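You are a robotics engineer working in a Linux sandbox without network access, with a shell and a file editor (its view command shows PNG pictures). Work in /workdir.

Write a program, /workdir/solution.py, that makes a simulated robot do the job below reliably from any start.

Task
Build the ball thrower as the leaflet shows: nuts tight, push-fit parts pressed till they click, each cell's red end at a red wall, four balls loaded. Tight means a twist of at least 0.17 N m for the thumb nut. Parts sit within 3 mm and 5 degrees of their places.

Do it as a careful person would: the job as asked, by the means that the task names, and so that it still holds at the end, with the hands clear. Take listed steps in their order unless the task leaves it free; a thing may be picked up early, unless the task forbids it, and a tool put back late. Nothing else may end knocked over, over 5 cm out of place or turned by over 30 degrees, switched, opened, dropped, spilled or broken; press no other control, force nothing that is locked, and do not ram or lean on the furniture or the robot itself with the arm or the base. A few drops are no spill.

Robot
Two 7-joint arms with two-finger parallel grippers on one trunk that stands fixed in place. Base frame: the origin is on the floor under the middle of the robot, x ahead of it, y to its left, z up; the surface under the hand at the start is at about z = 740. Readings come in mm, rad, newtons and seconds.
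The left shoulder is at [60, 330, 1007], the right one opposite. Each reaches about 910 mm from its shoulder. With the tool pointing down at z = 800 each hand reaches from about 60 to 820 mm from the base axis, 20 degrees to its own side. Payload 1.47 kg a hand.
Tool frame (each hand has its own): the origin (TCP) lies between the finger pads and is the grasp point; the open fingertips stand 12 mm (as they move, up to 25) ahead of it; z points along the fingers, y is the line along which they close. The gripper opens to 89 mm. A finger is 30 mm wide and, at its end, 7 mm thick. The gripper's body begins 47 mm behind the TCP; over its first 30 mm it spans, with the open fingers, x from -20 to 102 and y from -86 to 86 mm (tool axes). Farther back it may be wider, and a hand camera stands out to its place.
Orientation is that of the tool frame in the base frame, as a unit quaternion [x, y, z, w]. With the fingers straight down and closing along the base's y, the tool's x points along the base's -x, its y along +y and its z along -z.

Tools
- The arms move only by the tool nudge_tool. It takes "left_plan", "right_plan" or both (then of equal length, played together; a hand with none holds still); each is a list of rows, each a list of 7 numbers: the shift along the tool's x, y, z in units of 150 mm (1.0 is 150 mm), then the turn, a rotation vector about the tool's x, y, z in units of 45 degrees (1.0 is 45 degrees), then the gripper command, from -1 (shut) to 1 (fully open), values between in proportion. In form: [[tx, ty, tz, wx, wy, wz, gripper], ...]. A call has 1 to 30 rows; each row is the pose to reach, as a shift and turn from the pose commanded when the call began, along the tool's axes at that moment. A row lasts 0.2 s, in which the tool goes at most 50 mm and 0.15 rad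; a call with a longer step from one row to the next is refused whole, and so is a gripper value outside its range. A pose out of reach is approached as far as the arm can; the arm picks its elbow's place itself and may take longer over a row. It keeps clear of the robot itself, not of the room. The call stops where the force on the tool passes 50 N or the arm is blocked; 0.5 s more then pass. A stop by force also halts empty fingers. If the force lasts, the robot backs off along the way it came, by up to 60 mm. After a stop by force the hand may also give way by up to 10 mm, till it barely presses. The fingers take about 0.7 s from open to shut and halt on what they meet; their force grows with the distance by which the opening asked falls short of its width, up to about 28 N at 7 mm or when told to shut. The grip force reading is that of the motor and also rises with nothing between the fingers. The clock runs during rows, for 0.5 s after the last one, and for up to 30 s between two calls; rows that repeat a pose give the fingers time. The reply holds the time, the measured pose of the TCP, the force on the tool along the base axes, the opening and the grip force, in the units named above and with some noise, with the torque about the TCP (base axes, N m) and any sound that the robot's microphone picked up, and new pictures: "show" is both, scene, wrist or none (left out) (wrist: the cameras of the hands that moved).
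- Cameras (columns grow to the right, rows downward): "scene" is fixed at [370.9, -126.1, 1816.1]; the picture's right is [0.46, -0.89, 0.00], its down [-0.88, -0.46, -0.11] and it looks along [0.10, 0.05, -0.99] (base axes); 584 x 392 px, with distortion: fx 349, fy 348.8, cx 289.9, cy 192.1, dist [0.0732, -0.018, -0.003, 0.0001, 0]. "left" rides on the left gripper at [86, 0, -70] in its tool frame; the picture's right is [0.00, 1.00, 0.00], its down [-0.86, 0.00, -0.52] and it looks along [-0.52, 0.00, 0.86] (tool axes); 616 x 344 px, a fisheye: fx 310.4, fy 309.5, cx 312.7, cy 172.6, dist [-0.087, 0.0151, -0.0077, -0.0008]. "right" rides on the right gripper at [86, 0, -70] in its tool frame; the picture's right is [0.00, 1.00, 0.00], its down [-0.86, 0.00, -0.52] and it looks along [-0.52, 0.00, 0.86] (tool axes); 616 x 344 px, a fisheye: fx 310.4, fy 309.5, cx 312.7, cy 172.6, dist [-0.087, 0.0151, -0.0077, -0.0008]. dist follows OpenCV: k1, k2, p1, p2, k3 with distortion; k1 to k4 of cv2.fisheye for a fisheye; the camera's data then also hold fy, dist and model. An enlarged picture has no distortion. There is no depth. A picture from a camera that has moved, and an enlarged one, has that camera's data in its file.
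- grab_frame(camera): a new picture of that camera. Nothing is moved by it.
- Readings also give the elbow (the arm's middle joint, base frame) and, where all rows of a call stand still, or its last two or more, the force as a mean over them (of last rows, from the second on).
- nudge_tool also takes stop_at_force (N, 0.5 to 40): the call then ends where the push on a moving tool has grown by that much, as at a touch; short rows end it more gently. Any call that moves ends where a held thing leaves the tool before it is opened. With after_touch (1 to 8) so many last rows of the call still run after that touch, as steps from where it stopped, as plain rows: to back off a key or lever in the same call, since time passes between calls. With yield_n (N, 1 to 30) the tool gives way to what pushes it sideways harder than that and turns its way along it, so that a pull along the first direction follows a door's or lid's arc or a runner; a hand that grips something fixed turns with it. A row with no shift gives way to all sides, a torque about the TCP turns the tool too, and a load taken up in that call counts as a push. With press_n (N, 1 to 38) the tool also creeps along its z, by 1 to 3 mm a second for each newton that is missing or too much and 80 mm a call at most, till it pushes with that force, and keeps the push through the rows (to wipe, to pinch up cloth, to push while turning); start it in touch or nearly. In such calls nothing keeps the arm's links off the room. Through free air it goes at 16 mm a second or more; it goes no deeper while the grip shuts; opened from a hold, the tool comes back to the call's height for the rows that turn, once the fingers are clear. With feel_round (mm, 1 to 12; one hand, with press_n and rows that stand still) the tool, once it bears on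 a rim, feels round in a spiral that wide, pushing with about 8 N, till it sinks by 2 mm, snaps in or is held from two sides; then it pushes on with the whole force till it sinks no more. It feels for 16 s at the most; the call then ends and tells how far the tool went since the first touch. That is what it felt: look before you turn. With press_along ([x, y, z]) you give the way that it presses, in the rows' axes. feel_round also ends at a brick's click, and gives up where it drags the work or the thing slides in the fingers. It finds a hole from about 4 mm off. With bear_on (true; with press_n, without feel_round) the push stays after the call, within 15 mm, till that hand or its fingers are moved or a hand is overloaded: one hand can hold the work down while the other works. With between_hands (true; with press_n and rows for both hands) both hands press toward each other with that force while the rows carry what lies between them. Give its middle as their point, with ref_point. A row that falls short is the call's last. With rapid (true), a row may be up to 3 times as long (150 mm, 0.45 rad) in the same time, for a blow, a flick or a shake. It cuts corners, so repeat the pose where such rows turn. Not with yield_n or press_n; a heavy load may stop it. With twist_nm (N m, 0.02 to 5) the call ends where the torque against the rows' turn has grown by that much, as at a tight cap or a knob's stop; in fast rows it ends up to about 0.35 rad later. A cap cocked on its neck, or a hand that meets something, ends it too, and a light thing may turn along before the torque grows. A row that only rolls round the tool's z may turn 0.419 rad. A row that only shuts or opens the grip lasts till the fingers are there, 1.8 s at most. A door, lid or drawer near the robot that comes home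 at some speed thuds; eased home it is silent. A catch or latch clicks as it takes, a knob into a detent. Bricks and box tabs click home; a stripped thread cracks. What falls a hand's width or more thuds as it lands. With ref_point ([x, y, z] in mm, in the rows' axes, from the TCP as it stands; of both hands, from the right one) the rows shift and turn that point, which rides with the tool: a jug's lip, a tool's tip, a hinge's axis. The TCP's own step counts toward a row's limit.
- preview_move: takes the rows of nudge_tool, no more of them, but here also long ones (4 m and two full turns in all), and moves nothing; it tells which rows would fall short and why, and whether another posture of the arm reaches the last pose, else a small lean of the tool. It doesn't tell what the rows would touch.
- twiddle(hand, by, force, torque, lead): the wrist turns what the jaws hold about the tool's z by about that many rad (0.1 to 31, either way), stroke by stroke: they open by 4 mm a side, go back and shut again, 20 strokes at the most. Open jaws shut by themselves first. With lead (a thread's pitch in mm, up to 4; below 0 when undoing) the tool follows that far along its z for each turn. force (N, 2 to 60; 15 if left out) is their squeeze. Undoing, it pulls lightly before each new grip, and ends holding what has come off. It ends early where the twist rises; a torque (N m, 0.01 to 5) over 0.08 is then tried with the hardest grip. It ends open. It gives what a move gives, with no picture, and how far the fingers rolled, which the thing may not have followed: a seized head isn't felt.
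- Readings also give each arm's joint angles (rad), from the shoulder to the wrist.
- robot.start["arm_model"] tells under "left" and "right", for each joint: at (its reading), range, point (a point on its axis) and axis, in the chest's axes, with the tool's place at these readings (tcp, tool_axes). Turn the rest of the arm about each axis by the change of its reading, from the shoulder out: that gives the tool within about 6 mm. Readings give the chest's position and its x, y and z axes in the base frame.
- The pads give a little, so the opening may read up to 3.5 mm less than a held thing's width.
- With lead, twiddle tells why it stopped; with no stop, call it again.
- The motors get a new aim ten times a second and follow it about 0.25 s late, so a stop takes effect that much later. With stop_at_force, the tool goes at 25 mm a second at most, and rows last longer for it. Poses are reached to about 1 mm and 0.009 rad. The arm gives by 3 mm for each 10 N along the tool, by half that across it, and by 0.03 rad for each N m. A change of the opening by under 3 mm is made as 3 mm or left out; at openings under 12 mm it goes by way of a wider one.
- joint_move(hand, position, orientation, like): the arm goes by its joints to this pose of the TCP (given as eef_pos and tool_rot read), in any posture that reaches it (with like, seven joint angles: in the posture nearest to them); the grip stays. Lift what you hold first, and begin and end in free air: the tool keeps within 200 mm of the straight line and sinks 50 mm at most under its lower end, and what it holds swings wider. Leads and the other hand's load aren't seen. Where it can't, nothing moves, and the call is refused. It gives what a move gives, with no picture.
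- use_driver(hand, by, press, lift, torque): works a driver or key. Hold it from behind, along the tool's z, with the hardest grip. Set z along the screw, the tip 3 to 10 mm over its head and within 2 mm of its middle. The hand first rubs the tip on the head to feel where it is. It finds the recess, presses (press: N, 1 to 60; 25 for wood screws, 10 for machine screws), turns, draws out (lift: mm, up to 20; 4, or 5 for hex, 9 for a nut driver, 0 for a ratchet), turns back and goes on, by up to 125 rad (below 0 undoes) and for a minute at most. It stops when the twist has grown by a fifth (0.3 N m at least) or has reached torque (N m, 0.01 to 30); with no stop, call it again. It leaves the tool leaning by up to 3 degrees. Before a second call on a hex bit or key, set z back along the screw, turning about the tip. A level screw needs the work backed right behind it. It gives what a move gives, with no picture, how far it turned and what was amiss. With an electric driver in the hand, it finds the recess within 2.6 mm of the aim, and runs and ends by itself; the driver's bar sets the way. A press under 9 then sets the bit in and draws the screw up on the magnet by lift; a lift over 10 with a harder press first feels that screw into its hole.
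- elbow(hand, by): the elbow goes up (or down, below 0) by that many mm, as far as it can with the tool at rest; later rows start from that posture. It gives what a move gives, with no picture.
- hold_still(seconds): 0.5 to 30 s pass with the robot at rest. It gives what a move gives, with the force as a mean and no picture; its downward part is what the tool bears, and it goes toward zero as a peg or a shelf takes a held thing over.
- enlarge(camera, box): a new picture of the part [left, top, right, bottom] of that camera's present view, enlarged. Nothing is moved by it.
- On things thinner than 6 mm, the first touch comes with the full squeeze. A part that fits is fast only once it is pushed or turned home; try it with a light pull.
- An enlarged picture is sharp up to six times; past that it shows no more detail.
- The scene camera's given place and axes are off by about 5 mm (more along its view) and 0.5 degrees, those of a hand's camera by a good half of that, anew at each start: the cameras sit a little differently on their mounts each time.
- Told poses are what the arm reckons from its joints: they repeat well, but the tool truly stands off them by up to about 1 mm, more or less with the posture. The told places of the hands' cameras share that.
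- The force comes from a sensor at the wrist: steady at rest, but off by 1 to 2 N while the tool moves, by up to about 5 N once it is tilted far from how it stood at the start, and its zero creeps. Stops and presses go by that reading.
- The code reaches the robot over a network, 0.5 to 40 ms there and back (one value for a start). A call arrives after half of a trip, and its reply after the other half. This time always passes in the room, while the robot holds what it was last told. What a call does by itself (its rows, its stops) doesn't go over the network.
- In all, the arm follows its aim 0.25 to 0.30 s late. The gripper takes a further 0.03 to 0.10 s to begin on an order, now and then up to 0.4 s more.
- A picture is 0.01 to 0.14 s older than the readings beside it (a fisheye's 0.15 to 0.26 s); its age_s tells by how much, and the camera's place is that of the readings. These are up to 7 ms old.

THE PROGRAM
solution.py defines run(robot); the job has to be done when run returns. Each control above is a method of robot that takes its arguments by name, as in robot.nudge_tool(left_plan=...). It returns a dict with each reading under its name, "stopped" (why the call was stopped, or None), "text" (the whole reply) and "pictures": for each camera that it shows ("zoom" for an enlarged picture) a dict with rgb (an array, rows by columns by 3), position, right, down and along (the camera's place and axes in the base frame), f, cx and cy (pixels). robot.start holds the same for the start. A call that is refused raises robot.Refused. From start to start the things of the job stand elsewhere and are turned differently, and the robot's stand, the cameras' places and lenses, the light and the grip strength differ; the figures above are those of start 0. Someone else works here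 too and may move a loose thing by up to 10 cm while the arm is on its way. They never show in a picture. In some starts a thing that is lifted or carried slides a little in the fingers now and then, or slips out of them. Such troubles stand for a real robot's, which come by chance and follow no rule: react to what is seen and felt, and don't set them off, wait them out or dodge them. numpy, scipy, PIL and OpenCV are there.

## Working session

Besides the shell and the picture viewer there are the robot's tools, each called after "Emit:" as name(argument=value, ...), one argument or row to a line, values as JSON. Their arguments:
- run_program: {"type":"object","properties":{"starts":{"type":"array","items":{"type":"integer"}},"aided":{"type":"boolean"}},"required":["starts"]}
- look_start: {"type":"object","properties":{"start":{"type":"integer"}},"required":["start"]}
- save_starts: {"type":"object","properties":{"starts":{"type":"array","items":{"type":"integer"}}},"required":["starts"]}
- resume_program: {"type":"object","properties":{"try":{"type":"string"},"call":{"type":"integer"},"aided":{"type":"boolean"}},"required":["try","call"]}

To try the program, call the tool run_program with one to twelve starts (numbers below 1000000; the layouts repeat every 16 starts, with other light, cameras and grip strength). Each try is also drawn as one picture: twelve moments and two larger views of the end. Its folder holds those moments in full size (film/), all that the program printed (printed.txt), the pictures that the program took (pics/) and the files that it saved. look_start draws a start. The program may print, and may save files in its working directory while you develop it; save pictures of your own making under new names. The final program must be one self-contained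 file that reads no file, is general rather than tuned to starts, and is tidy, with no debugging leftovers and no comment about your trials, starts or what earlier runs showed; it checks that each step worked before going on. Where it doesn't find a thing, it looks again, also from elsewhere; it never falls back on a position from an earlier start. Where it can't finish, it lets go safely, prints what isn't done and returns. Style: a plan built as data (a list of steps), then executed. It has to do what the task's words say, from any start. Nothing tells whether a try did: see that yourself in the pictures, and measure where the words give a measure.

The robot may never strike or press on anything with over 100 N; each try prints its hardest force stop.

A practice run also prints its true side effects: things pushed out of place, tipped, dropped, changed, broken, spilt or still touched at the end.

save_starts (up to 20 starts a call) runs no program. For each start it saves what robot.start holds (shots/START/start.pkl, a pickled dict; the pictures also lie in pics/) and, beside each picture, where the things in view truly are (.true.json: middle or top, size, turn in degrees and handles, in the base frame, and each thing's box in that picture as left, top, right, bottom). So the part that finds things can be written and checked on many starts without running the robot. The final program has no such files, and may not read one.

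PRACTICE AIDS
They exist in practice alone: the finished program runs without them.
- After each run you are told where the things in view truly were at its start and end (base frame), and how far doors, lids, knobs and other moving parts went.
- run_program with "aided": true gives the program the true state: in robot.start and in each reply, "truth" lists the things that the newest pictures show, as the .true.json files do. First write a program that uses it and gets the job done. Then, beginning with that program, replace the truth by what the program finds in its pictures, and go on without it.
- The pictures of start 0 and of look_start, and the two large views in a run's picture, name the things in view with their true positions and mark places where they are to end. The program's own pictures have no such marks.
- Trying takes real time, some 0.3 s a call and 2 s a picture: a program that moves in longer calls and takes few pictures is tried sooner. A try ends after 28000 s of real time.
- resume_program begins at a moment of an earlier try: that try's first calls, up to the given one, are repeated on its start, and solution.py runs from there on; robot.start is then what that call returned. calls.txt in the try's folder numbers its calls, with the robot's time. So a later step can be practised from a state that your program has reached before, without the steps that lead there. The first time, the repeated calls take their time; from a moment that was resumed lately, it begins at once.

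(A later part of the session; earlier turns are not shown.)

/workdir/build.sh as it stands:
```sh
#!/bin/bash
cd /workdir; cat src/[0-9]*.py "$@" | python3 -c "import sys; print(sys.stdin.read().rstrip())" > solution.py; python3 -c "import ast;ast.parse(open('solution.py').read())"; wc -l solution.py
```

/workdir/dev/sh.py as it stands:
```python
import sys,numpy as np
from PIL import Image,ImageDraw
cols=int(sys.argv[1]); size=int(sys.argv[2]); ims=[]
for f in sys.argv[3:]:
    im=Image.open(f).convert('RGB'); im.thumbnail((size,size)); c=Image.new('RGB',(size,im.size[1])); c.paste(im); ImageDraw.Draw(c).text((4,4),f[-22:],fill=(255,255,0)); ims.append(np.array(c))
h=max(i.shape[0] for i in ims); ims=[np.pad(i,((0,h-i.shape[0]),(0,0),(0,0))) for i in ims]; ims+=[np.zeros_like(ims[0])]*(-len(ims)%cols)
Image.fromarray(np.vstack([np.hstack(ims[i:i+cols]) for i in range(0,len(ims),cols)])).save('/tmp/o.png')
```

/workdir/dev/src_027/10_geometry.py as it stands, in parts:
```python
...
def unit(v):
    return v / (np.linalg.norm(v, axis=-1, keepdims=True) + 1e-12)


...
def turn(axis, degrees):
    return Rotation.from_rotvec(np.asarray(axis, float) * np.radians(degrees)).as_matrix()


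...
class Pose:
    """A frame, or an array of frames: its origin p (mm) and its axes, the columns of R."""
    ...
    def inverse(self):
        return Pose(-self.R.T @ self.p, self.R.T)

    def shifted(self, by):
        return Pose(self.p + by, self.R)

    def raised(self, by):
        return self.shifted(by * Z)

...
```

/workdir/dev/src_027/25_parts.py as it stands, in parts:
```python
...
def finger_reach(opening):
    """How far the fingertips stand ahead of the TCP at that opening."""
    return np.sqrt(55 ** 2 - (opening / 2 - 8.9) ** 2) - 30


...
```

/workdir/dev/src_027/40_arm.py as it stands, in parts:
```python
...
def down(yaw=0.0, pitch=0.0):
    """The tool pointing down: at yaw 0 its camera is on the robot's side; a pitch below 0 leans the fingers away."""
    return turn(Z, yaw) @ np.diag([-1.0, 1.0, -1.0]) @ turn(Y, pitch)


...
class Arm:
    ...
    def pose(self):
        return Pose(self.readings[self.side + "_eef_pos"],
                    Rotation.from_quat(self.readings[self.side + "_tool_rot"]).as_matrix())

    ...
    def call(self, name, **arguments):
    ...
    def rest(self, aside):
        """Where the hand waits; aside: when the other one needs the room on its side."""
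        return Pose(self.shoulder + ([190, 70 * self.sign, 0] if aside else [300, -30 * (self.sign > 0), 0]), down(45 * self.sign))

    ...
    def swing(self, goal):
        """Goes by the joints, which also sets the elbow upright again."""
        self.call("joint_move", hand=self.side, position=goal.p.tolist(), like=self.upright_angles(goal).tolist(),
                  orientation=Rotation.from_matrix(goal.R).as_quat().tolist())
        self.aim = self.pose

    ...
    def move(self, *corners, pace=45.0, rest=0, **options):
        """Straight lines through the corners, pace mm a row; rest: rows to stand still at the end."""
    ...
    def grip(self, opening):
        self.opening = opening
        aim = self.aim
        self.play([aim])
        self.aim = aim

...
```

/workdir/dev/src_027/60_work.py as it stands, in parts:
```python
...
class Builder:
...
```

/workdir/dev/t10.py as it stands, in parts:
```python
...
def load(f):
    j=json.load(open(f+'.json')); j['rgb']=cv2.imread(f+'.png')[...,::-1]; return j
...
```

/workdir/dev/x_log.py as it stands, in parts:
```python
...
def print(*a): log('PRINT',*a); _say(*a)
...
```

```bash
cd /workdir; sed -n '/^=== 4 /,/^=== 5 /p' runs/027_start9/log.txt | grep -vE "truth: off" | cut -c1-330 | sed -n '14,90p'
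```

```text
   #219 identify clamp plate at [ 84.17 -62.14  25.79] up [-0.06 -0.53 -0.85] sup 0.59 match 0.68 flat False sure True cpu 4.8
  #218 [428.7] looked round right eye [ -45.27 -208.53  263.55] missing [] cpu 5.5 level 749.3
  plan NONE from [ 84.17 -62.14  25.79] up [-0.06 -0.53 -0.85] cpu 0.1
     #221 [439.0]  {'stop_at_force': 3} p [646.5 -82.6 833.6] F [-0.3  0.2  0.7] M [-0.07  0.01  0.01] w 0.0 | stopped in row 3 (right hand): touch
     #222 [441.4]  {'stop_at_force': 6} p [ 650.  -106.6  833.3] F [0.2 0.6 0.1] M [-0.09  0.02  0.01] w 0.0 | 
PRINT clamp plate: the clamp plate could not be gripped where it lay
   #226 identify clamp plate at [ 79.5  -18.48  37.55] up [ 0.05 -0.79  0.61] sup 0.73 match 0.81 flat False sure True cpu 4.6
  #225 [444.9] looked round right eye [  21.96 -113.28  236.18] missing [] cpu 5.2 level 749.3
  plan NONE from [ 79.5  -18.48  37.55] up [ 0.05 -0.79  0.61] cpu 0.1
     #228 [456.2]  {'stop_at_force': 3} p [688.  -63.8 835.6] F [-0.4 -0.2  1. ] M [-0.02 -0.06  0.  ] w 0.0 | stopped in row 13 (right hand): touch
     #229 [458.5]  {'stop_at_force': 6} p [662.8 -63.8 835.6] F [0.1 0.3 0.3] M [-0.05  0.01  0.01] w 0.0 | 
PRINT clamp plate: the clamp plate could not be gripped where it lay
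   #233 identify clamp plate at [83.8  30.27 16.76] up [ 0.   -0.4   0.92] sup 0.58 match 0.71 flat False sure True cpu 5.5
  #232 [462.2] looked round right eye [ 13.1  -69.65 236.17] missing [] cpu 6.0 level 749.3
  plan NONE from [83.8  30.27 16.76] up [ 0.   -0.4   0.92] cpu 0.1
     #235 [474.2]  {'stop_at_force': 3} p [642.2 -80.1 798.2] F [-0.1  0.1  0.1] M [-0.02 -0.01  0.01] w 0.0 | 
PRINT clamp plate: the clamp plate could not be gripped where it lay
   #239 identify clamp plate at [65.2  59.47 22.05] up [ 0.91 -0.28  0.32] sup 0.50 match 0.90 flat False sure False cpu 5.1
   #240 identify clamp plate at [57.45 28.24 32.61] up [-0.   -0.83  0.56] sup 0.56 match 0.68 flat False sure False cpu 5.2
  #238 [478.1] looked round right eye [ 18.12 -20.   235.67] missing [] cpu 11.0 level 749.3
  plan NONE from [65.2  59.47 22.05] up [ 0.91 -0.28  0.32] cpu 4.4
     #242 [498.9]  {'stop_at_force': 3} p [639.9 -18.2 895.1] F [-0.4  0.2  0.1] M [-0.04 -0.06  0.  ] w 0.0 | 
PRINT clamp plate: the clamp plate could not be gripped where it lay
   #246 identify clamp plate at [59.41 22.09 32.52] up [0.   0.83 0.56] sup 0.55 match 0.68 flat False sure False cpu 5.3
   #247 identify clamp plate at [ 40.24   8.36 143.07] up [-0.4   0.85 -0.34] sup 0.40 match 0.81 flat False sure False cpu 5.5
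  #245 [502.6] looked round right eye [  4.16   9.29 236.67] missing [] cpu 11.4 level 749.3
  plan NONE from [59.41 22.09 32.52] up [0.   0.83 0.56] cpu 0.1
     #249 [519.2] joint_move {'hand': 'right'} p [ 359.7 -329.3 1007. ] F [0.  0.2 0.1] M [-0.03  0.    0.  ] w 88.8 | 
     #251 [528.5]  {'stop_at_force': 3} p [617.8 -52.9 829. ] F [-0.6  0.3  0.6] M [-0.01 -0.09  0.02] w 0.0 | stopped in row 11 (left hand): touch
     #252 [530.8]  {'stop_at_force': 6} p [604.4 -74.3 828.4] F [-0.4  0.1 -0.4] M [-0.01 -0.06  0.02] w 0.0 | 
PRINT clamp plate: the clamp plate could not be gripped where it lay
     #255 [537.8] joint_move {'hand': 'left'} p [ 359.7  299.9 1006.9] F [-0.4  0.1 -0.2] M [ 0.   -0.07  0.03] w 0.0 | 
   #258 identify clamp plate at [63.17 23.47 18.7 ] up [-0.01 -0.43  0.9 ] sup 0.61 match 0.71 flat False sure True cpu 4.6
  #257 [542.2] looked round right eye [ -4.52 -29.93 236.07] missing ['clamp plate'] cpu 5.2 level 749.3
   #261 identify clamp plate at [ 78.03 -28.75  11.34] up [-0.03 -0.99  0.17] sup 0.74 match 0.88 flat False sure True cpu 6.8
  #260 [550.4] looked round right eye [118.09  17.01 315.13] missing ['clamp plate'] cpu 7.3 level 749.3
     #263 [562.2] joint_move {'hand': 'right'} p [ 360.1 -330.2 1007.2] F [-0.1  0.1  0.1] M [-0.03 -0.01  0.  ] w 88.8 | 
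   #266 identify clamp plate at [75.95 46.94  3.52] up [ 0.75  0.63 -0.21] sup 0.39 match 0.87 flat False sure False cpu 4.2
  #265 [566.6] looked round left eye [ 35.53 -33.23 282.74] missing ['clamp plate'] cpu 4.6 level 749.3
  #268 [574.2] looked round left eye [-171.54   -3.38  282.37] missing ['clamp plate'] cpu 0.1 level 749.3
     #270 [578.0] joint_move {'hand': 'left'} p [ 359.4  300.1 1007.2] F [-0.5  0.4 -0.3] M [-0.04 -0.07  0.02] w 88.8 | 
  #272 [581.7] looked round right eye [153.78  14.38 283.57] missing ['clamp plate'] cpu 0.1 level 749.3
     #274 [586.2] joint_move {'hand': 'right'} p [ 360.2 -330.  1007.3] F [0.  0.3 0.3] M [-0.05 -0.01  0.01] w 88.8 | 
   #277 identify clamp plate at [ 76.48 -21.14  17.05] up [ 0.   -0.02  1.  ] sup 0.59 match 0.79 flat False sure True cpu 4.5
  #276 [590.1] looked round left eye [-56.74  72.79 292.06] missing [] cpu 4.9 level 749.3
  plan NONE from [ 76.48 -21.14  17.05] up [ 0.   -0.02  1.  ] cpu 17.5
     #279 [617.2] joint_move {'hand': 'left'} p [ 360.2  300.  1006.8] F [-0.4  0.1 -0.4] M [ 0.01 -0.07  0.03] w 88.8 | 
     #280 [621.8]  {} p [579.  -63.5 828.6] F [0.1 1.3 2.9] M [-0.02 -0.01  0.  ] w 5.6 | stops so far: 1, the hardest at 50 N / stopped in row 20 (right hand): the force on the tool passed its limit at 50 N (the readings are from after the stop); the commanded pose is now the measured one
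PRINT clamp plate: the right hand did not arrive (stopped in row 20 (right hand): the force on the tool passed its limit at 50 N (the readings are from after the stop); the commanded pose is now the measured one)
  plan NONE from [ 76.48 -21.14  17.05] up [ 0.   -0.02  1.  ] cpu 20.6
     #281 [645.4]  {} p [582.2 -62.5 827.7] F [-2.4 -1.4 18.9] M [-0.17 -0.01 -0.01] w 0.0 | stops so far: 1, the hardest at 50 N
PRINT clamp plate: the right hand did not arrive (out of reach)
  plan NONE from [ 76.48 -21.14  17.05] up [ 0.   -0.02  1.  ] cpu 20.4
     #282 [668.5]  {} p [573.4 -65.  828.1] F [0.6 0.7 1.4] M [-0.04  0.01  0.01] w 0.0 | stops so far: 2, the hardest at 50 N / stopped in row 11 (right hand): the force on the tool passed its limit at 50 N (the readings are from after the stop); the commanded pose is now the measured one
PRINT clamp plate: the right hand did not arrive (stopped in row 11 (right hand): the force on the tool passed its limit at 50 N (the readings are from after the stop); the commanded pose is now the measured one)
  plan NONE from [ 76.48 -21.14  17.05] up [ 0.   -0.02  1.  ] cpu 19.7
     #283 [691.0]  {} p [580.7 -61.8 827.9] F [-6.5 -3.9 20.8] M [-0.23  0.22 -0.03] w 0.0 | stops so far: 2, the hardest at 50 N
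PRINT clamp plate: the right hand did not arrive (out of reach)
  plan NONE from [ 76.48 -21.14  17.05] up [ 0.   -0.02  1.  ] cpu 21.8
     #284 [717.4]  {} p [582.7 -61.5 827.5] F [-5.1 -3.8 34.9] M [-0.24  0.   -0.02] w 0.0 | stops so far: 2, the hardest at 50 N
PRINT clamp plate: the right hand did not arrive (out of reach)
  plan NONE from [ 76.48 -21.14  17.05] up [ 0.   -0.02  1.  ] cpu 18.2
     #285 [737.9]  {} p [581.4 -62.1 827.8] F [-1.6 -0.6  5. ] M [-0.06  0.08  0.  ] w 0.0 | stops so far: 3, the hardest at 56 N / stopped in row 9 (right hand): the force on the tool passed its limit at 56 N (the readings are from after the stop); the commanded pose is now the measured one
PRINT clamp plate: the right hand did not arrive (stopped in row 9 (right hand): the force on the tool passed its limit at 56 N (the readings are from after the stop); the commanded pose is now the measured one)
  plan NONE from [ 76.48 -21.14  17.05] up [ 0.   -0.02  1.  ] cpu 19.3
     #286 [760.7]  {} p [580.5 -61.7 827.8] F [-6.7 -3.2 21.3] M [-0.19  0.11 -0.03] w 0.0 | stops so far: 3, the hardest at 56 N
PRINT clamp plate: the right hand did not arrive (out of reach)
  plan NONE from [ 76.48 -21.14  17.05] up [ 0.   -0.02  1.  ] cpu 17.8
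     #287 [781.5]  {} p [579.6 -63.  827.7] F [-13.7  -8.5  41.3] M [-0.4  0.3  0. ] w 0.0 | stops so far: 3, the hardest at 56 N
PRINT clamp plate: the right hand did not arrive (out of reach)
  plan NONE from [ 76.48 -21.14  17.05] up [ 0.   -0.02  1.  ] cpu 15.5
     #288 [799.4]  {} p [580.9 -61.6 828.1] F [-2.  -0.8  5.4] M [-0.09  0.09  0.  ] w 0.0 | stops so far: 4, the hardest at 64 N / stopped in row 10 (right hand): the force on the tool passed its limit at 64 N (the readings are from after the stop); the commanded pose is now the measured one
PRINT clamp plate: the right hand did not arrive (stopped in row 10 (right hand): the force on the tool passed its limit at 64 N (the readings are from after the stop); the commanded pose is now the measured one)
  plan NONE from [ 76.48 -21.14  17.05] up [ 0.   -0.02  1.  ] cpu 20.0
     #289 [824.1]  {} p [582.5 -61.3 827.7] F [-2.7 -2.7 20.4] M [-0.19  0.01  0.  ] w 0.0 | stops so far: 4, the hardest at 64 N
PRINT clamp plate: the right hand did not arrive (out of reach)
  plan NONE from [ 76.48 -21.14  17.05] up [ 0.   -0.02  1.  ] cpu 18.2
```

```bash
cd /workdir; sed -n '/^=== 11 /,/^=== 12 /p' runs/027_start9/log.txt | cut -c1-300 | sed -n '8,60p'; sed -n '/^=== 1 /,/^=== 2 /p' runs/027_start9/log.txt | grep -A1 identify | cut -c1-200
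```

```text
     #520 [1424.1]  {'stop_at_force': 6} p [ 648.4 -225.4  780.3] F [0.3 0.4 0.9] M [-0.06  0.03  0.02] w 44.0 | stops so far: 7, the hardest at 64 N
     #521 [1425.0]  {} p [ 648.9 -225.3  781.2] F [0.4 0.4 1.1] M [-0.04  0.04  0.01] w 30.0 | stops so far: 7, the hardest at 64 N
  [1425.0] picked w 30.0 in hand vs plan [ 0.12  0.32 -0.15  0.13  0.21 -0.04] sup 0.36
     #523 [1429.2]  {} p [649.1 -62.4 822.5] F [0.5 0.3 0.8] M [-0.04  0.06  0.01] w 51.6 | stops so far: 7, the hardest at 64 N
  DROPPED at [88.91 36.17 73.18] after 180.0
     #524 [1430.1]  {} p [649.5 -62.  841.3] F [0.5 0.1 1. ] M [-0.01  0.06  0.02] w 51.6 | stops so far: 7, the hardest at 64 N
     #525 [1431.3]  {} p [649.4 -61.9 840.4] F [0.6 0.1 0.8] M [-0.02  0.08  0.02] w 0.0 | stops so far: 7, the hardest at 64 N
PRINT control board: the right hand did not arrive (dropped for the test)
     #526 [1434.4]  {} p [652.7 -65.7 916.1] F [0.3 0.1 1. ] M [-0.01  0.05  0.02] w 88.8 | stops so far: 7, the hardest at 64 N
   #528 identify control board at [134.2   32.56   8.87] up [-0.55 -0.03  0.83] sup 0.42 match 0.88 flat False sure True cpu 1.5
  #527 [1434.4] looked round right eye [ 23.68 -12.23 236.57] missing [] cpu 1.8 level 749.3
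  plan right cost 7.7 lean 34,0 w 30 from [134.2   32.56   8.87] up [-0.55 -0.03  0.83] cpu 0.3
     #529 [1440.2]  {} p [ 653.6 -125.4  830.9] F [0.6 0.3 0.9] M [-0.09  0.04  0.04] w 44.0 | stops so far: 7, the hardest at 64 N
  #530 [1440.2] looked round right eye [119.31  38.53 187.64] missing [] cpu 0.0 level 749.3
   #531 identify control board at [131.15  33.08  12.73] up [-0.64 -0.06  0.77] sup 0.37 match 0.84 flat True sure False cpu 2.2
  #531 located control board [131.15  33.08  12.73] flat True sup 0.37
     #532 [1445.2]  {'stop_at_force': 6} p [ 654.3 -124.5  787. ] F [0.4 0.4 0.9] M [-0.1   0.    0.02] w 44.0 | stops so far: 7, the hardest at 64 N
     #533 [1446.3]  {} p [ 654.5 -124.4  786.2] F [0.3 0.3 0.8] M [-0.08  0.    0.01] w 30.0 | stops so far: 7, the hardest at 64 N
  [1446.3] picked w 30.0 in hand vs plan [ 0.23  0.39  0.16  0.19 -0.21 -0.05] sup 0.33
     #535 [1451.2]  {} p [651.6 -51.4 820.3] F [ 0.  -2.   9.3] M [0.01 0.18 0.06] w 30.0 | stops so far: 7, the hardest at 64 N
PRINT control board: the right hand did not arrive (out of reach)
     #536 [1455.7]  {} p [ 651.  -124.6  797.7] F [0.5 0.3 0.6] M [-0.08  0.04  0.03] w 30.0 | stops so far: 7, the hardest at 64 N
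PRINT control board: the right hand did not arrive (out of reach)
     #537 [1457.9]  {} p [ 653.6 -124.8  804.1] F [0.7 0.3 0.6] M [-0.08  0.06  0.05] w 30.0 | stops so far: 7, the hardest at 64 N
  #538 load moved [-3.8  -0.01  1.48 -0.02 -2.73 -0.49] sup [0.39, 0.49] w 30.0
     #539 [1460.3]  {'stop_at_force': 3} p [ 653.7 -124.   785.9] F [0.6 0.2 1. ] M [-0.09  0.04  0.05] w 30.0 | stops so far: 7, the hardest at 64 N / stopped in row 8 (right hand): touch
     #540 [1461.2]  {} p [ 653.6 -124.   785.9] F [0.7 0.4 1. ] M [-0.1   0.04  0.05] w 38.0 | stops so far: 7, the hardest at 64 N
     #541 [1462.8]  {} p [ 653.7 -124.1  821.2] F [0.6 0.4 0.9] M [-0.09  0.04  0.04] w 38.0 | stops so far: 7, the hardest at 64 N
  plan right cost 11.4 lean 33,0 w 30 from [134.9   32.39   7.18] up [-0.55 -0.04  0.84] cpu 1.2
     #542 [1465.9]  {} p [ 654.2 -133.3  829. ] F [0.5 0.4 1.1] M [-0.11  0.03  0.04] w 44.0 | stops so far: 7, the hardest at 64 N
  #543 [1465.9] looked round right eye [126.73  38.25 185.43] missing [] cpu 0.0 level 749.3
  #544 located control board [136.05  31.97   7.69] flat False sup 0.34
     #545 [1468.9]  {'stop_at_force': 6} p [ 654.9 -132.5  780.5] F [0.6 0.3 1.1] M [-0.1   0.04  0.04] w 44.0 | stops so far: 7, the hardest at 64 N
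     #546 [1469.9]  {} p [ 655.  -132.5  780.6] F [0.6 0.1 0.8] M [-0.06  0.02  0.02] w 30.0 | stops so far: 7, the hardest at 64 N
  [1469.9] picked w 30.0 in hand vs plan [ 0.25  0.63 -0.72  0.92 -0.23 -0.04] sup 0.48
     #548 [1474.3]  {} p [652.  -60.5 821.5] F [-0.4 -1.8  8.4] M [0.11 0.21 0.07] w 30.0 | stops so far: 7, the hardest at 64 N
PRINT control board: the right hand did not arrive (out of reach)
     #549 [1479.0]  {} p [ 652.8 -133.6  792.3] F [0.6 0.4 0.5] M [-0.09  0.04  0.04] w 30.0 | stops so far: 7, the hardest at 64 N
PRINT control board: the right hand did not arrive (out of reach)
     #550 [1481.2]  {} p [ 655.  -133.2  799. ] F [0.4 0.4 0.5] M [-0.08  0.02  0.02] w 30.0 | stops so far: 7, the hardest at 64 N
  #551 load moved [ 0.33 -0.37 -0.07  0.04  0.03 -0.04] sup [0.51] w 30.0
     #552 [1483.5]  {'stop_at_force': 3} p [ 654.1 -133.4  780.3] F [0.7 0.2 1.4] M [-0.09  0.04  0.04] w 30.0 | stops so far: 7, the hardest at 64 N / stopped in row 8 (right hand): touch
     #553 [1484.4]  {} p [ 654.1 -133.4  780.2] F [0.4 0.4 0.8] M [-0.09  0.02  0.03] w 38.0 | stops so far: 7, the hardest at 64 N
     #554 [1486.0]  {} p [ 653.9 -133.6  815.7] F [0.4 0.2 0.6] M [-0.06  0.02  0.02] w 38.0 | stops so far: 7, the hardest at 64 N
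  plan right cost 13.6 lean 33,0 w 30 from [134.55  32.     8.94] up [-0.55 -0.03  0.84] cpu 1.2
     #555 [1489.1]  {} p [ 653.4 -121.1  830.4] F [0.7 0.3 0.8] M [-0.09  0.06  0.05] w 44.0 | stops so far: 7, the hardest at 64 N
  #556 [1489.1] looked round right eye [113.87  38.64 186.83] missing [] cpu 0.0 level 749.3
  #557 located control board [134.13  32.2    7.57] flat False sup 0.35
     #558 [1491.9]  {'stop_at_force': 6} p [ 653.7 -121.6  786.4] F [0.4 0.4 0.6] M [-0.08  0.02  0.02] w 44.0 | stops so far: 7, the hardest at 64 N
     #559 [1493.4]  {} p [ 653.6 -121.6  786.4] F [0.5 0.3 0.7] M [-0.07  0.03  0.03] w 30.0 | stops so far: 7, the hardest at 64 N
  [1493.4] picked w 30.0 in hand vs plan [ 0.02  0.82 -0.29  1.03  0.06  0.52] sup 0.48
     #561 [1498.6]  {} p [651.  -47.1 821.1] F [ 0.  -1.4  8.8] M [0.01 0.21 0.05] w 30.0 | stops so far: 7, the hardest at 64 N
PRINT control board: the right hand did not arrive (out of reach)
   #85 identify motor at [-230.34  -20.16   11.71] up [ 1. -0.  0.] sup 0.47 match 0.83 flat True sure True cpu 1.6
      truth: off 1.5 size [24.0, 24.0, 67.0]
--
   #88 identify motor at [-327.64  -17.81   12.  ] up [1. 0. 0.] sup 0.51 match 0.75 flat True sure True cpu 2.0
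      truth: off 31.0 size [24.0, 24.0, 67.0]
--
   #94 identify motor at [-229.7   -20.78   12.07] up [0.82 0.57 0.  ] sup 0.56 match 0.87 flat True sure True cpu 1.9
      truth: off 1.5 size [24.0, 24.0, 67.0]
```

```bash
cd /workdir/runs/027_start9; python3 ../../dev/sh.py 4 380 o085_motor.jpg o088_motor.jpg o094_motor.jpg o214_plate.jpg o219_plate.jpg o226_plate.jpg o233_plate.jpg o239_plate.jpg o246_plate.jpg o258_plate.jpg o261_plate.jpg o277_plate.jpg
```

```text
(no output)
```

View /tmp/o.png

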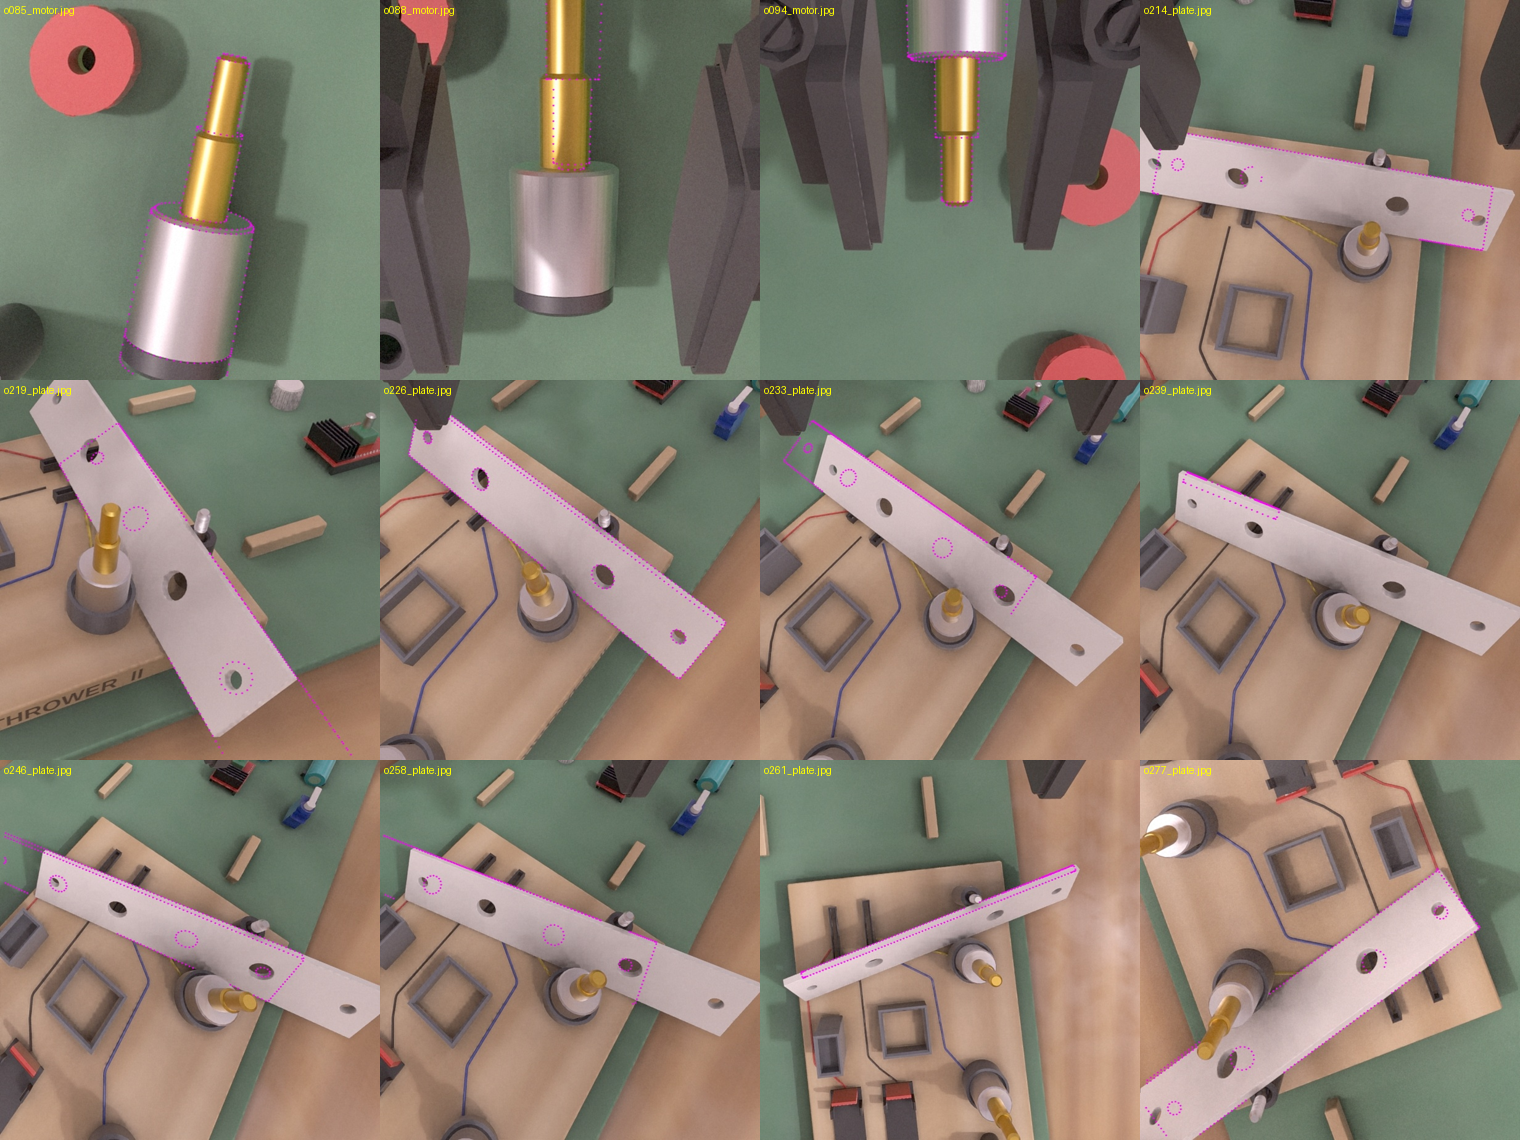

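```bash
cd /workdir; ls runs | tr '\n' ' '; grep -lE "left the|slipped|no longer" runs/*/log.txt runs/*/printed.txt 2>/dev/null | tr '\n' ' '; echo; grep -hE "left the|slipped|no longer|has left" runs/*/log.txt | cut -c1-330 | head -30
```

```text
002_start0 003_start0 004_start0 005_start0 006_start0 007_start0 008_start0 009_start0 010_start0 011_start0 012_start0 013_start16 014_start0 014_start1 014_start2 014_start3 015_start16 016_start16 017_start16 019_start112 019_start32 019_start48 019_start64 019_start80 019_start96 020_start0 020_start1 020_start12 020_start13 020_start4 020_start5 020_start64 020_start7 020_start9 020_start96 021_start0 021_start13 022_start13 022_start6 023_start13 024_start1 024_start4 025_start1 025_start4 026_start2 026_start7 027_start3 027_start9 runs/019_start112/log.txt runs/021_start0/log.txt runs/021_start13/log.txt runs/023_start13/log.txt runs/025_start1/log.txt runs/025_start4/log.txt runs/026_start2/log.txt runs/026_start7/log.txt runs/027_start3/log.txt runs/011_start0/printed.txt runs/012_start0/printed.txt runs/021_start0/printed.txt runs/021_start13/printed.txt runs/025_start1/printed.txt 
   [46.2] nudge_tool {} pos [ 485.1 -311.5  835.2] F [-0.2 -0.2  0.4] M [ 0.03 -0.04  0.  ] w 0.0 g 22.7 | stopped in row 4 (right hand): the held thing left the tool; the commanded pose is now the measured one
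TROUBLE the right hand did not arrive (stopped in row 4 (right hand): the held thing left the tool; the commanded pose is now the measured one)
     #75 [91.5]  {} p [503.8 136.1 845.8] F [-0.1  0.8 -0.3] M [-0.12 -0.02  0.  ] w 0.0 | stopped in row 5 (left hand): the held thing left the tool; the commanded pose is now the measured one
PRINT right motor: the left hand did not arrive (stopped in row 5 (left hand): the held thing left the tool; the commanded pose is now the measured one)
     #458 [730.0]  {'press_n': 1, 'yield_n': 1.5} p [511.6 -50.4 890.7] F [ 0.5  0.8 -0.6] M [-0.14  0.07  0.01] w 44.0 | stopped in row 4 (right hand): the held thing left the tool; the commanded pose is now the measured one
     #484 [774.1]  {'press_n': 1, 'yield_n': 1.5} p [ 510.7  -51.9 1000. ] F [-0.4  0.   0.7] M [-0.09  0.06  0.01] w 45.9 | stopped in row 3 (right hand): the held thing left the tool; the commanded pose is now the measured one
     #171 [354.2]  {} p [617.8 327.  827.6] F [-0.5  0.   1.1] M [-0.03 -0.09  0.01] w 0.0 | stopped in row 5 (left hand): the held thing left the tool; the commanded pose is now the measured one
PRINT left thumb nut: the left hand did not arrive (stopped in row 5 (left hand): the held thing left the tool; the commanded pose is now the measured one)
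     #377 [703.4]  {} p [ 576.7 -261.8  834.1] F [0.2 1.1 0.8] M [-0.13  0.01  0.  ] w 0.0 | stopped in row 4 (right hand): the held thing left the tool; the commanded pose is now the measured one
PRINT front cell: the right hand did not arrive (stopped in row 4 (right hand): the held thing left the tool; the commanded pose is now the measured one)
     #461 [719.4]  {'press_n': 1, 'yield_n': 1.5} p [645.9  32.9 890.9] F [-0.8  0.4  1. ] M [-0.08 -0.12 -0.01] w 43.5 | stopped in row 4 (left hand): the held thing left the tool; the commanded pose is now the measured one
     #494 [768.9]  {'press_n': 1, 'yield_n': 1.5} p [ 646.2   33.5 1000.7] F [-1.2  0.5  2. ] M [-0.1  -0.14 -0.01] w 46.4 | stopped in row 4 (left hand): the held thing left the tool; the commanded pose is now the measured one
     #106 [136.0]  {} p [602.9 218.8 851.9] F [-0.1 -0.1  0.3] M [ 0.01 -0.01 -0.01] w 0.0 | stopped in row 5 (left hand): the held thing left the tool; the commanded pose is now the measured one
PRINT right motor: the left hand did not arrive (stopped in row 5 (left hand): the held thing left the tool; the commanded pose is now the measured one)
     #374 [561.9]  {} p [ 578.7 -115.5  886.8] F [ 0.1 -0.1  0.1] M [0.01 0.03 0.  ] w 0.0 | stopped in row 10 (left hand): the held thing left the tool; the commanded pose is now the measured one
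PRINT front cell: the left hand did not arrive (stopped in row 10 (left hand): the held thing left the tool; the commanded pose is now the measured one)
     #491 [759.3]  {'press_n': 1, 'yield_n': 1.5} p [605.7  23.5 890.2] F [-0.3  0.1 -0.1] M [-0.03  0.   -0.02] w 43.2 | stopped in row 4 (left hand): the held thing left the tool; the commanded pose is now the measured one
     #513 [793.1]  {'press_n': 1, 'yield_n': 1.5} p [605.4  25.2 999.9] F [ 0.   0.3 -0.1] M [-0.07  0.01 -0.02] w 45.9 | stopped in row 4 (left hand): the held thing left the tool; the commanded pose is now the measured one
     #431 [675.0]  {'press_n': 1, 'yield_n': 1.5} p [612.7 -86.9 889.7] F [-0.4 -0.2  0.2] M [ 0.01 -0.05  0.01] w 42.8 | stopped in row 4 (right hand): the held thing left the tool; the commanded pose is now the measured one
     #464 [727.6]  {'press_n': 1, 'yield_n': 1.5} p [612.1 -89.3 999.7] F [-0.8 -0.4  0.4] M [ 0.05 -0.11 -0.01] w 43.5 | stopped in row 4 (right hand): the held thing left the tool; the commanded pose is now the measured one
     #730 [1670.1]  {'press_n': 1, 'yield_n': 1.5} p [523.7  26.4 890.3] F [ 0.4 -0.4  0.5] M [ 0.06  0.05 -0.01] w 43.3 | stopped in row 3 (left hand): the held thing left the tool; the commanded pose is now the measured one
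     #490 [836.0]  {'press_n': 1, 'yield_n': 1.5} p [561.5 -20.8 848.2] F [0.8 1.  1.9] M [-0.09  0.01 -0.02] w 36.1 | stops so far: 1 / stopped in row 5 (right hand): the held thing left the tool; the commanded pose is now the measured one
     #512 [876.8]  {'press_n': 1, 'yield_n': 1.5} p [560.5 -21.5 848.1] F [0.5 1.1 1.6] M [-0.11  0.   -0.04] w 35.7 | stops so far: 1 / stopped in row 5 (right hand): the held thing left the tool; the commanded pose is now the measured one
     #560 [967.5]  {'press_n': 1, 'yield_n': 1.5} p [560.5 -21.3 848.1] F [1.2 0.9 1.6] M [-0.04  0.05 -0.05] w 36.1 | stops so far: 1 / stopped in row 5 (right hand): the held thing left the tool; the commanded pose is now the measured one
     #717 [1337.0]  {'press_n': 1, 'yield_n': 1.5} p [543.1  -3.7 889.8] F [0.6 0.6 0.5] M [-0.12  0.07 -0.01] w 43.2 | hardest press of base, trunk or arm so far: 65 N / stops so far: 3 / stopped in row 4 (right hand): the held thing left the tool; the commanded pose is now the measured one
```

```bash
cd /workdir; cat > dev/x_roll.py <<'E'
np.set_printoptions(precision=1, suppress=True, linewidth=200)
def run(robot):
    b=Builder(robot); L,Rr=b.arms
    def things(name):
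        T=L.call('grab_frame',camera='scene')['truth']; T=T['things'] if isinstance(T,dict) else T
        return [np.array(x['centre'],float) for x in T if name in x['name']]
    for a in b.arms: a.swing(a.rest(False))
    T=L.call('grab_frame',camera='scene')['truth']; T=T['things'] if isinstance(T,dict) else T
    base=[x for x in T if x['name']=='thrower base'][0]; print(base)
    O=Pose((*base['centre'][:2],748),turn(Z,base.get('turn_deg',base.get('turn',-86.4)))); K=O.inverse()
    def track(a,name,label):
        a.move(a.aim.raised(60)); a.move(a.aim.shifted((-150,0,60)))
        for k in range(4):
            t=a.call('hold_still',seconds=1.5)['time_s']; print(label,round(t,1),[K(p)[:3].round().tolist() for p in things(name)])
    def take(a,p,w,depth,R):
        tool=Pose(p+(finger_reach(w)-depth)*Z,R); a.opening=w+14
        a.move(Pose((*a.aim.p[:2],1000),a.aim.R),Pose((*p[:2],1000),R),tool.raised(40),rest=2); a.move(tool,pace=10,rest=2); a.grip(0); return tool
    def drop(a,w,lift,shift,pace=18):
        a.move(a.aim.raised(lift),pace=18,rest=2)
        if shift is None:
            print('drop at',K(a.pose.p)); a.grip(w+20); return
        n=int(np.linalg.norm(shift)/pace)+2; d=a.aim.R.T@unit(O.R@shift)*pace/150
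        rows=[[*(d*(k+1)),0,0,0,-1 if k<n-3 else 2*(w+24)/88.8-1] for k in range(n+1)]; a.opening=w+24
        a.call('nudge_tool',**{a.side+'_plan':np.array(rows).tolist()}); a.aim=a.pose; print('dropped before',K(a.pose.p))
    R=down(O.heading+90+45)
    def ball(at): return min(things('ball'),key=lambda p:np.linalg.norm(K(p)[:2]-at))
    take(L,ball((-320,85)),40,8,R); drop(L,40,80,None); track(L,'ball','ring 80')
    take(L,ball((-320,85)),40,8,R); drop(L,40,180,None); track(L,'ball','ring 180')
    take(L,ball((-320,85)),40,8,R); L.move(L.aim.raised(12),L.aim.raised(12).shifted(O.R@(0,-70,0)),pace=18); drop(L,40,100,None); track(L,'ball','mat 112')
    take(L,ball((-320,15)),40,8,R); L.move(L.aim.raised(12),Pose(O((-320,15,L.aim.p[2]-736)),L.aim.R),pace=18); drop(L,40,200,None); track(L,'ball','mat 212')
    take(L,ball((-320,15)),40,8,R); L.move(L.aim.raised(12),Pose(O((-330,60,L.aim.p[2]-736)),L.aim.R),pace=18); drop(L,40,0,np.array([-10,-50.,0])); track(L,'ball','roll 90')
    take(L,ball((-320,155)),40,8,R); drop(L,40,12,np.array([0,-50.,0]),9); track(L,'ball','roll 45')
    def cell(at): return min(things('cell'),key=lambda p:np.linalg.norm(K(p)[:2]-at))
    R=down(O.heading)
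    take(Rr,cell((330,0)),18.3,6,down(O.heading+180)); drop(Rr,18.3,14,np.array([0,55.,0])); track(Rr,'cell','cell across')
    take(Rr,cell((330,-55)),18.3,6,down(O.heading+180)); drop(Rr,18.3,60,None); track(Rr,'cell','cell pegs 60')
E
./build.sh dev/x_roll.py; python3 -c "
import json; print(json.load(open('/workdir/shots/4/pics/000_scene.true.json'))['things'][0])"
```

```text
2195 solution.py
{'name': 'thrower base', 'centre': [612.0, -89.0, 781.0], 'size': [240.0, 170.0, 65.0], 'yaw': -86.0, 'tilt': 0, 'foot_top_z': [748.0, 813.0], 'box': [198, 148, 307, 248]}
```

```bash
cd /workdir; sed -i "s/down(O.heading+180)/down(O.heading)/g; s/base.get('turn_deg',base.get('turn',-86.4))/base['yaw']/" dev/x_roll.py; ./build.sh dev/x_roll.py
```

```text
2195 solution.py
```

Emit:
run_program(
  starts=[4],
  aided=true,
)

```text
start 4: the program ran to its end; ended at 178 s after 134 calls; force stops 0; side effects: none; picture: runs/028_start4/film.png
truly, at the start (base frame, mm): thrower base middle [612.0, -89.0, 781.0], turned -86.0 degrees; clamp plate middle [658.0, -257.0, 760.0], turned 4.0 degrees; motor middle [606.0, 81.0, 781.0], turned -86.0 degrees; spacer middle [541.0, 76.0, 764.0], turned -86.0 degrees; motor middle [603.0, 140.0, 781.0], turned -86.0 degrees; spacer middle [538.0, 131.0, 764.0], turned -86.0 degrees; practice ball middle [677.0, 235.0, 768.0], turned -86.0 degrees; practice ball middle [681.0, 166.0, 768.0], turned -86.0 degrees; practice ball middle [747.0, 240.0, 768.0], turned -86.0 degrees; practice ball middle [751.0, 170.0, 768.0], turned -86.0 degrees; thumb nut middle [539.0, 197.0, 755.0], turned -86.0 degrees; flywheel middle [782.0, -324.0, 759.0], turned -86.0 degrees; lithium cell middle [578.0, -422.0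, 757.0], turned -86.0 degrees; thumb nut middle [535.0, 256.0, 755.0], turned -86.0 degrees; flywheel middle [788.0, -414.0, 759.0], turned -86.0 degrees; lithium cell middle [633.0, -419.0, 757.0], turned -86.0 degrees
truly, at the end (base frame, mm): thrower base middle [612.0, -89.0, 781.0], turned -86.0 degrees; clamp plate middle [658.0, -257.0, 760.0], turned 4.0 degrees; motor middle [607.0, 81.0, 781.0], turned -86.0 degrees; spacer middle [542.0, 77.0, 764.0], turned -86.0 degrees; motor middle [603.0, 141.0, 781.0], turned -86.0 degrees; spacer middle [538.0, 132.0, 764.0], turned -86.0 degrees; practice ball middle [561.0, 277.0, 768.0], turned -158.0 degrees; practice ball middle [682.0, 166.0, 768.0], turned -86.0 degrees; practice ball middle [705.0, 244.0, 768.0], turned 27.0 degrees; practice ball middle [751.0, 170.0, 768.0], turned -86.0 degrees; thumb nut middle [539.0, 197.0, 755.0], turned -86.0 degrees; flywheel middle [782.0, -324.0, 759.0], turned -86.0 degrees; lithium cell middle [579.0, -420.0, 757.0], turned -88.0 degrees; thumb nut middle [535.0, 257.0, 755.0], turned -86.0 degrees; flywheel middle [794.0, -413.0, 759.0], turned -86.0 degrees; lithium cell middle [695.0, -415.0, 757.0], turned -86.0 degrees
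0.0], [-249.0, 157.0, 20.0]]
ring 180 47.0 [[-320.0, 116.0, 20.0], [-250.0, 87.0, 20.0], [-319.0, 158.0, 20.0], [-249.0, 157.0, 20.0]]
drop at [-319.4   45.7  148.5]
mat 112 62.5 [[-321.0, 46.0, 20.0], [-250.0, 87.0, 20.0], [-319.0, 158.0, 20.0], [-249.0, 157.0, 20.0]]
mat 112 64.6 [[-321.0, 46.0, 20.0], [-250.0, 87.0, 20.0], [-319.0, 158.0, 20.0], [-249.0, 157.0, 20.0]]
mat 112 66.6 [[-321.0, 46.0, 20.0], [-250.0, 87.0, 20.0], [-319.0, 158.0, 20.0], [-249.0, 157.0, 20.0]]
mat 112 68.7 [[-321.0, 46.0, 20.0], [-250.0, 87.0, 20.0], [-319.0, 158.0, 20.0], [-249.0, 157.0, 20.0]]
drop at [-318.8   15.4  247.9]
mat 212 85.1 [[-321.0, 14.0, 20.0], [-250.0, 87.0, 20.0], [-319.0, 158.0, 20.0], [-249.0, 157.0, 20.0]]
mat 212 87.1 [[-321.0, 14.0, 20.0], [-250.0, 87.0, 20.0], [-319.0, 158.0, 20.0], [-249.0, 157.0, 20.0]]
mat 212 89.2 [[-321.0, 14.0, 20.0], [-250.0, 87.0, 20.0], [-319.0, 158.0, 20.0], [-249.0, 157.0, 20.0]]
mat 212 91.3 [[-321.0, 14.0, 20.0], [-250.0, 87.0, 20.0], [-319.0, 158.0, 20.0], [-249.0, 157.0, 20.0]]
dropped before [-348.   -28.3   48.4]
roll 90 107.0 [[-369.0, -25.0, 20.0], [-250.0, 87.0, 20.0], [-319.0, 158.0, 20.0], [-249.0, 157.0, 20.0]]
roll 90 109.0 [[-369.0, -25.0, 20.0], [-250.0, 87.0, 20.0], [-319.0, 158.0, 20.0], [-249.0, 157.0, 20.0]]
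roll 90 111.1 [[-369.0, -25.0, 20.0], [-250.0, 87.0, 20.0], [-319.0, 158.0, 20.0], [-249.0, 157.0, 20.0]]
roll 90 113.2 [[-369.0, -25.0, 20.0], [-250.0, 87.0, 20.0], [-319.0, 158.0, 20.0], [-249.0, 157.0, 20.0]]
dropped before [-319.2   84.9   48.3]
roll 45 131.0 [[-369.0, -25.0, 20.0], [-249.0, 88.0, 20.0], [-326.0, 116.0, 20.0], [-249.0, 157.0, 20.0]]
roll 45 133.0 [[-369.0, -25.0, 20.0], [-249.0, 88.0, 20.0], [-326.0, 116.0, 20.0], [-249.0, 157.0, 20.0]]
roll 45 135.1 [[-369.0, -25.0, 20.0], [-249.0, 88.0, 20.0], [-326.0, 116.0, 20.0], [-249.0, 157.0, 20.0]]
roll 45 137.2 [[-369.0, -25.0, 20.0], [-249.0, 88.0, 20.0], [-326.0, 116.0, 20.0], [-249.0, 157.0, 20.0]]
dropped before [329.6 105.7  43.6]
cell across 151.6 [[330.0, -57.0, 9.0], [331.0, 60.0, 9.0]]
cell across 153.7 [[330.0, -57.0, 9.0], [331.0, 60.0, 9.0]]
cell across 155.7 [[330.0, -57.0, 9.0], [331.0, 60.0, 9.0]]
cell across 157.8 [[330.0, -57.0, 9.0], [331.0, 60.0, 9.0]]
drop at [330.3 -56.9  88.2]
cell pegs 60 171.8 [[328.0, -56.0, 9.0], [331.0, 60.0, 9.0]]
cell pegs 60 173.9 [[328.0, -56.0, 9.0], [331.0, 60.0, 9.0]]
cell pegs 60 175.9 [[328.0, -56.0, 9.0], [331.0, 60.0, 9.0]]
cell pegs 60 178.0 [[328.0, -56.0, 9.0], [331.0, 60.0, 9.0]]
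```

```bash
cd /workdir; head -14 runs/028_start4/printed.txt
```

```text
{'name': 'thrower base', 'centre': [612.0, -89.0, 781.0], 'size': [240.0, 170.0, 65.0], 'yaw': -86.0, 'tilt': 0, 'foot_top_z': [748.0, 813.0]}
drop at [-319.3   87.   115.8]
ring 80 19.6 [[-319.0, 116.0, 20.0], [-250.0, 87.0, 20.0], [-319.0, 157.0, 20.0], [-249.0, 157.0, 20.0]]
ring 80 21.6 [[-319.0, 116.0, 20.0], [-250.0, 87.0, 20.0], [-319.0, 157.0, 20.0], [-249.0, 157.0, 20.0]]
ring 80 23.7 [[-319.0, 116.0, 20.0], [-250.0, 87.0, 20.0], [-319.0, 157.0, 20.0], [-249.0, 157.0, 20.0]]
ring 80 25.8 [[-319.0, 116.0, 20.0], [-250.0, 87.0, 20.0], [-319.0, 157.0, 20.0], [-249.0, 157.0, 20.0]]
drop at [-319.1  115.3  215.7]
ring 180 40.8 [[-320.0, 116.0, 20.0], [-250.0, 87.0, 20.0], [-319.0, 158.0, 20.0], [-249.0, 157.0, 20.0]]
ring 180 42.8 [[-320.0, 116.0, 20.0], [-250.0, 87.0, 20.0], [-319.0, 158.0, 20.0], [-249.0, 157.0, 20.0]]
ring 180 44.9 [[-320.0, 116.0, 20.0], [-250.0, 87.0, 20.0], [-319.0, 158.0, 20.0], [-249.0, 157.0, 20.0]]
ring 180 47.0 [[-320.0, 116.0, 20.0], [-250.0, 87.0, 20.0], [-319.0, 158.0, 20.0], [-249.0, 157.0, 20.0]]
drop at [-319.4   45.7  148.5]
mat 112 62.5 [[-321.0, 46.0, 20.0], [-250.0, 87.0, 20.0], [-319.0, 158.0, 20.0], [-249.0, 157.0, 20.0]]
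mat 112 64.6 [[-321.0, 46.0, 20.0], [-250.0, 87.0, 20.0], [-319.0, 158.0, 20.0], [-249.0, 157.0, 20.0]]
```

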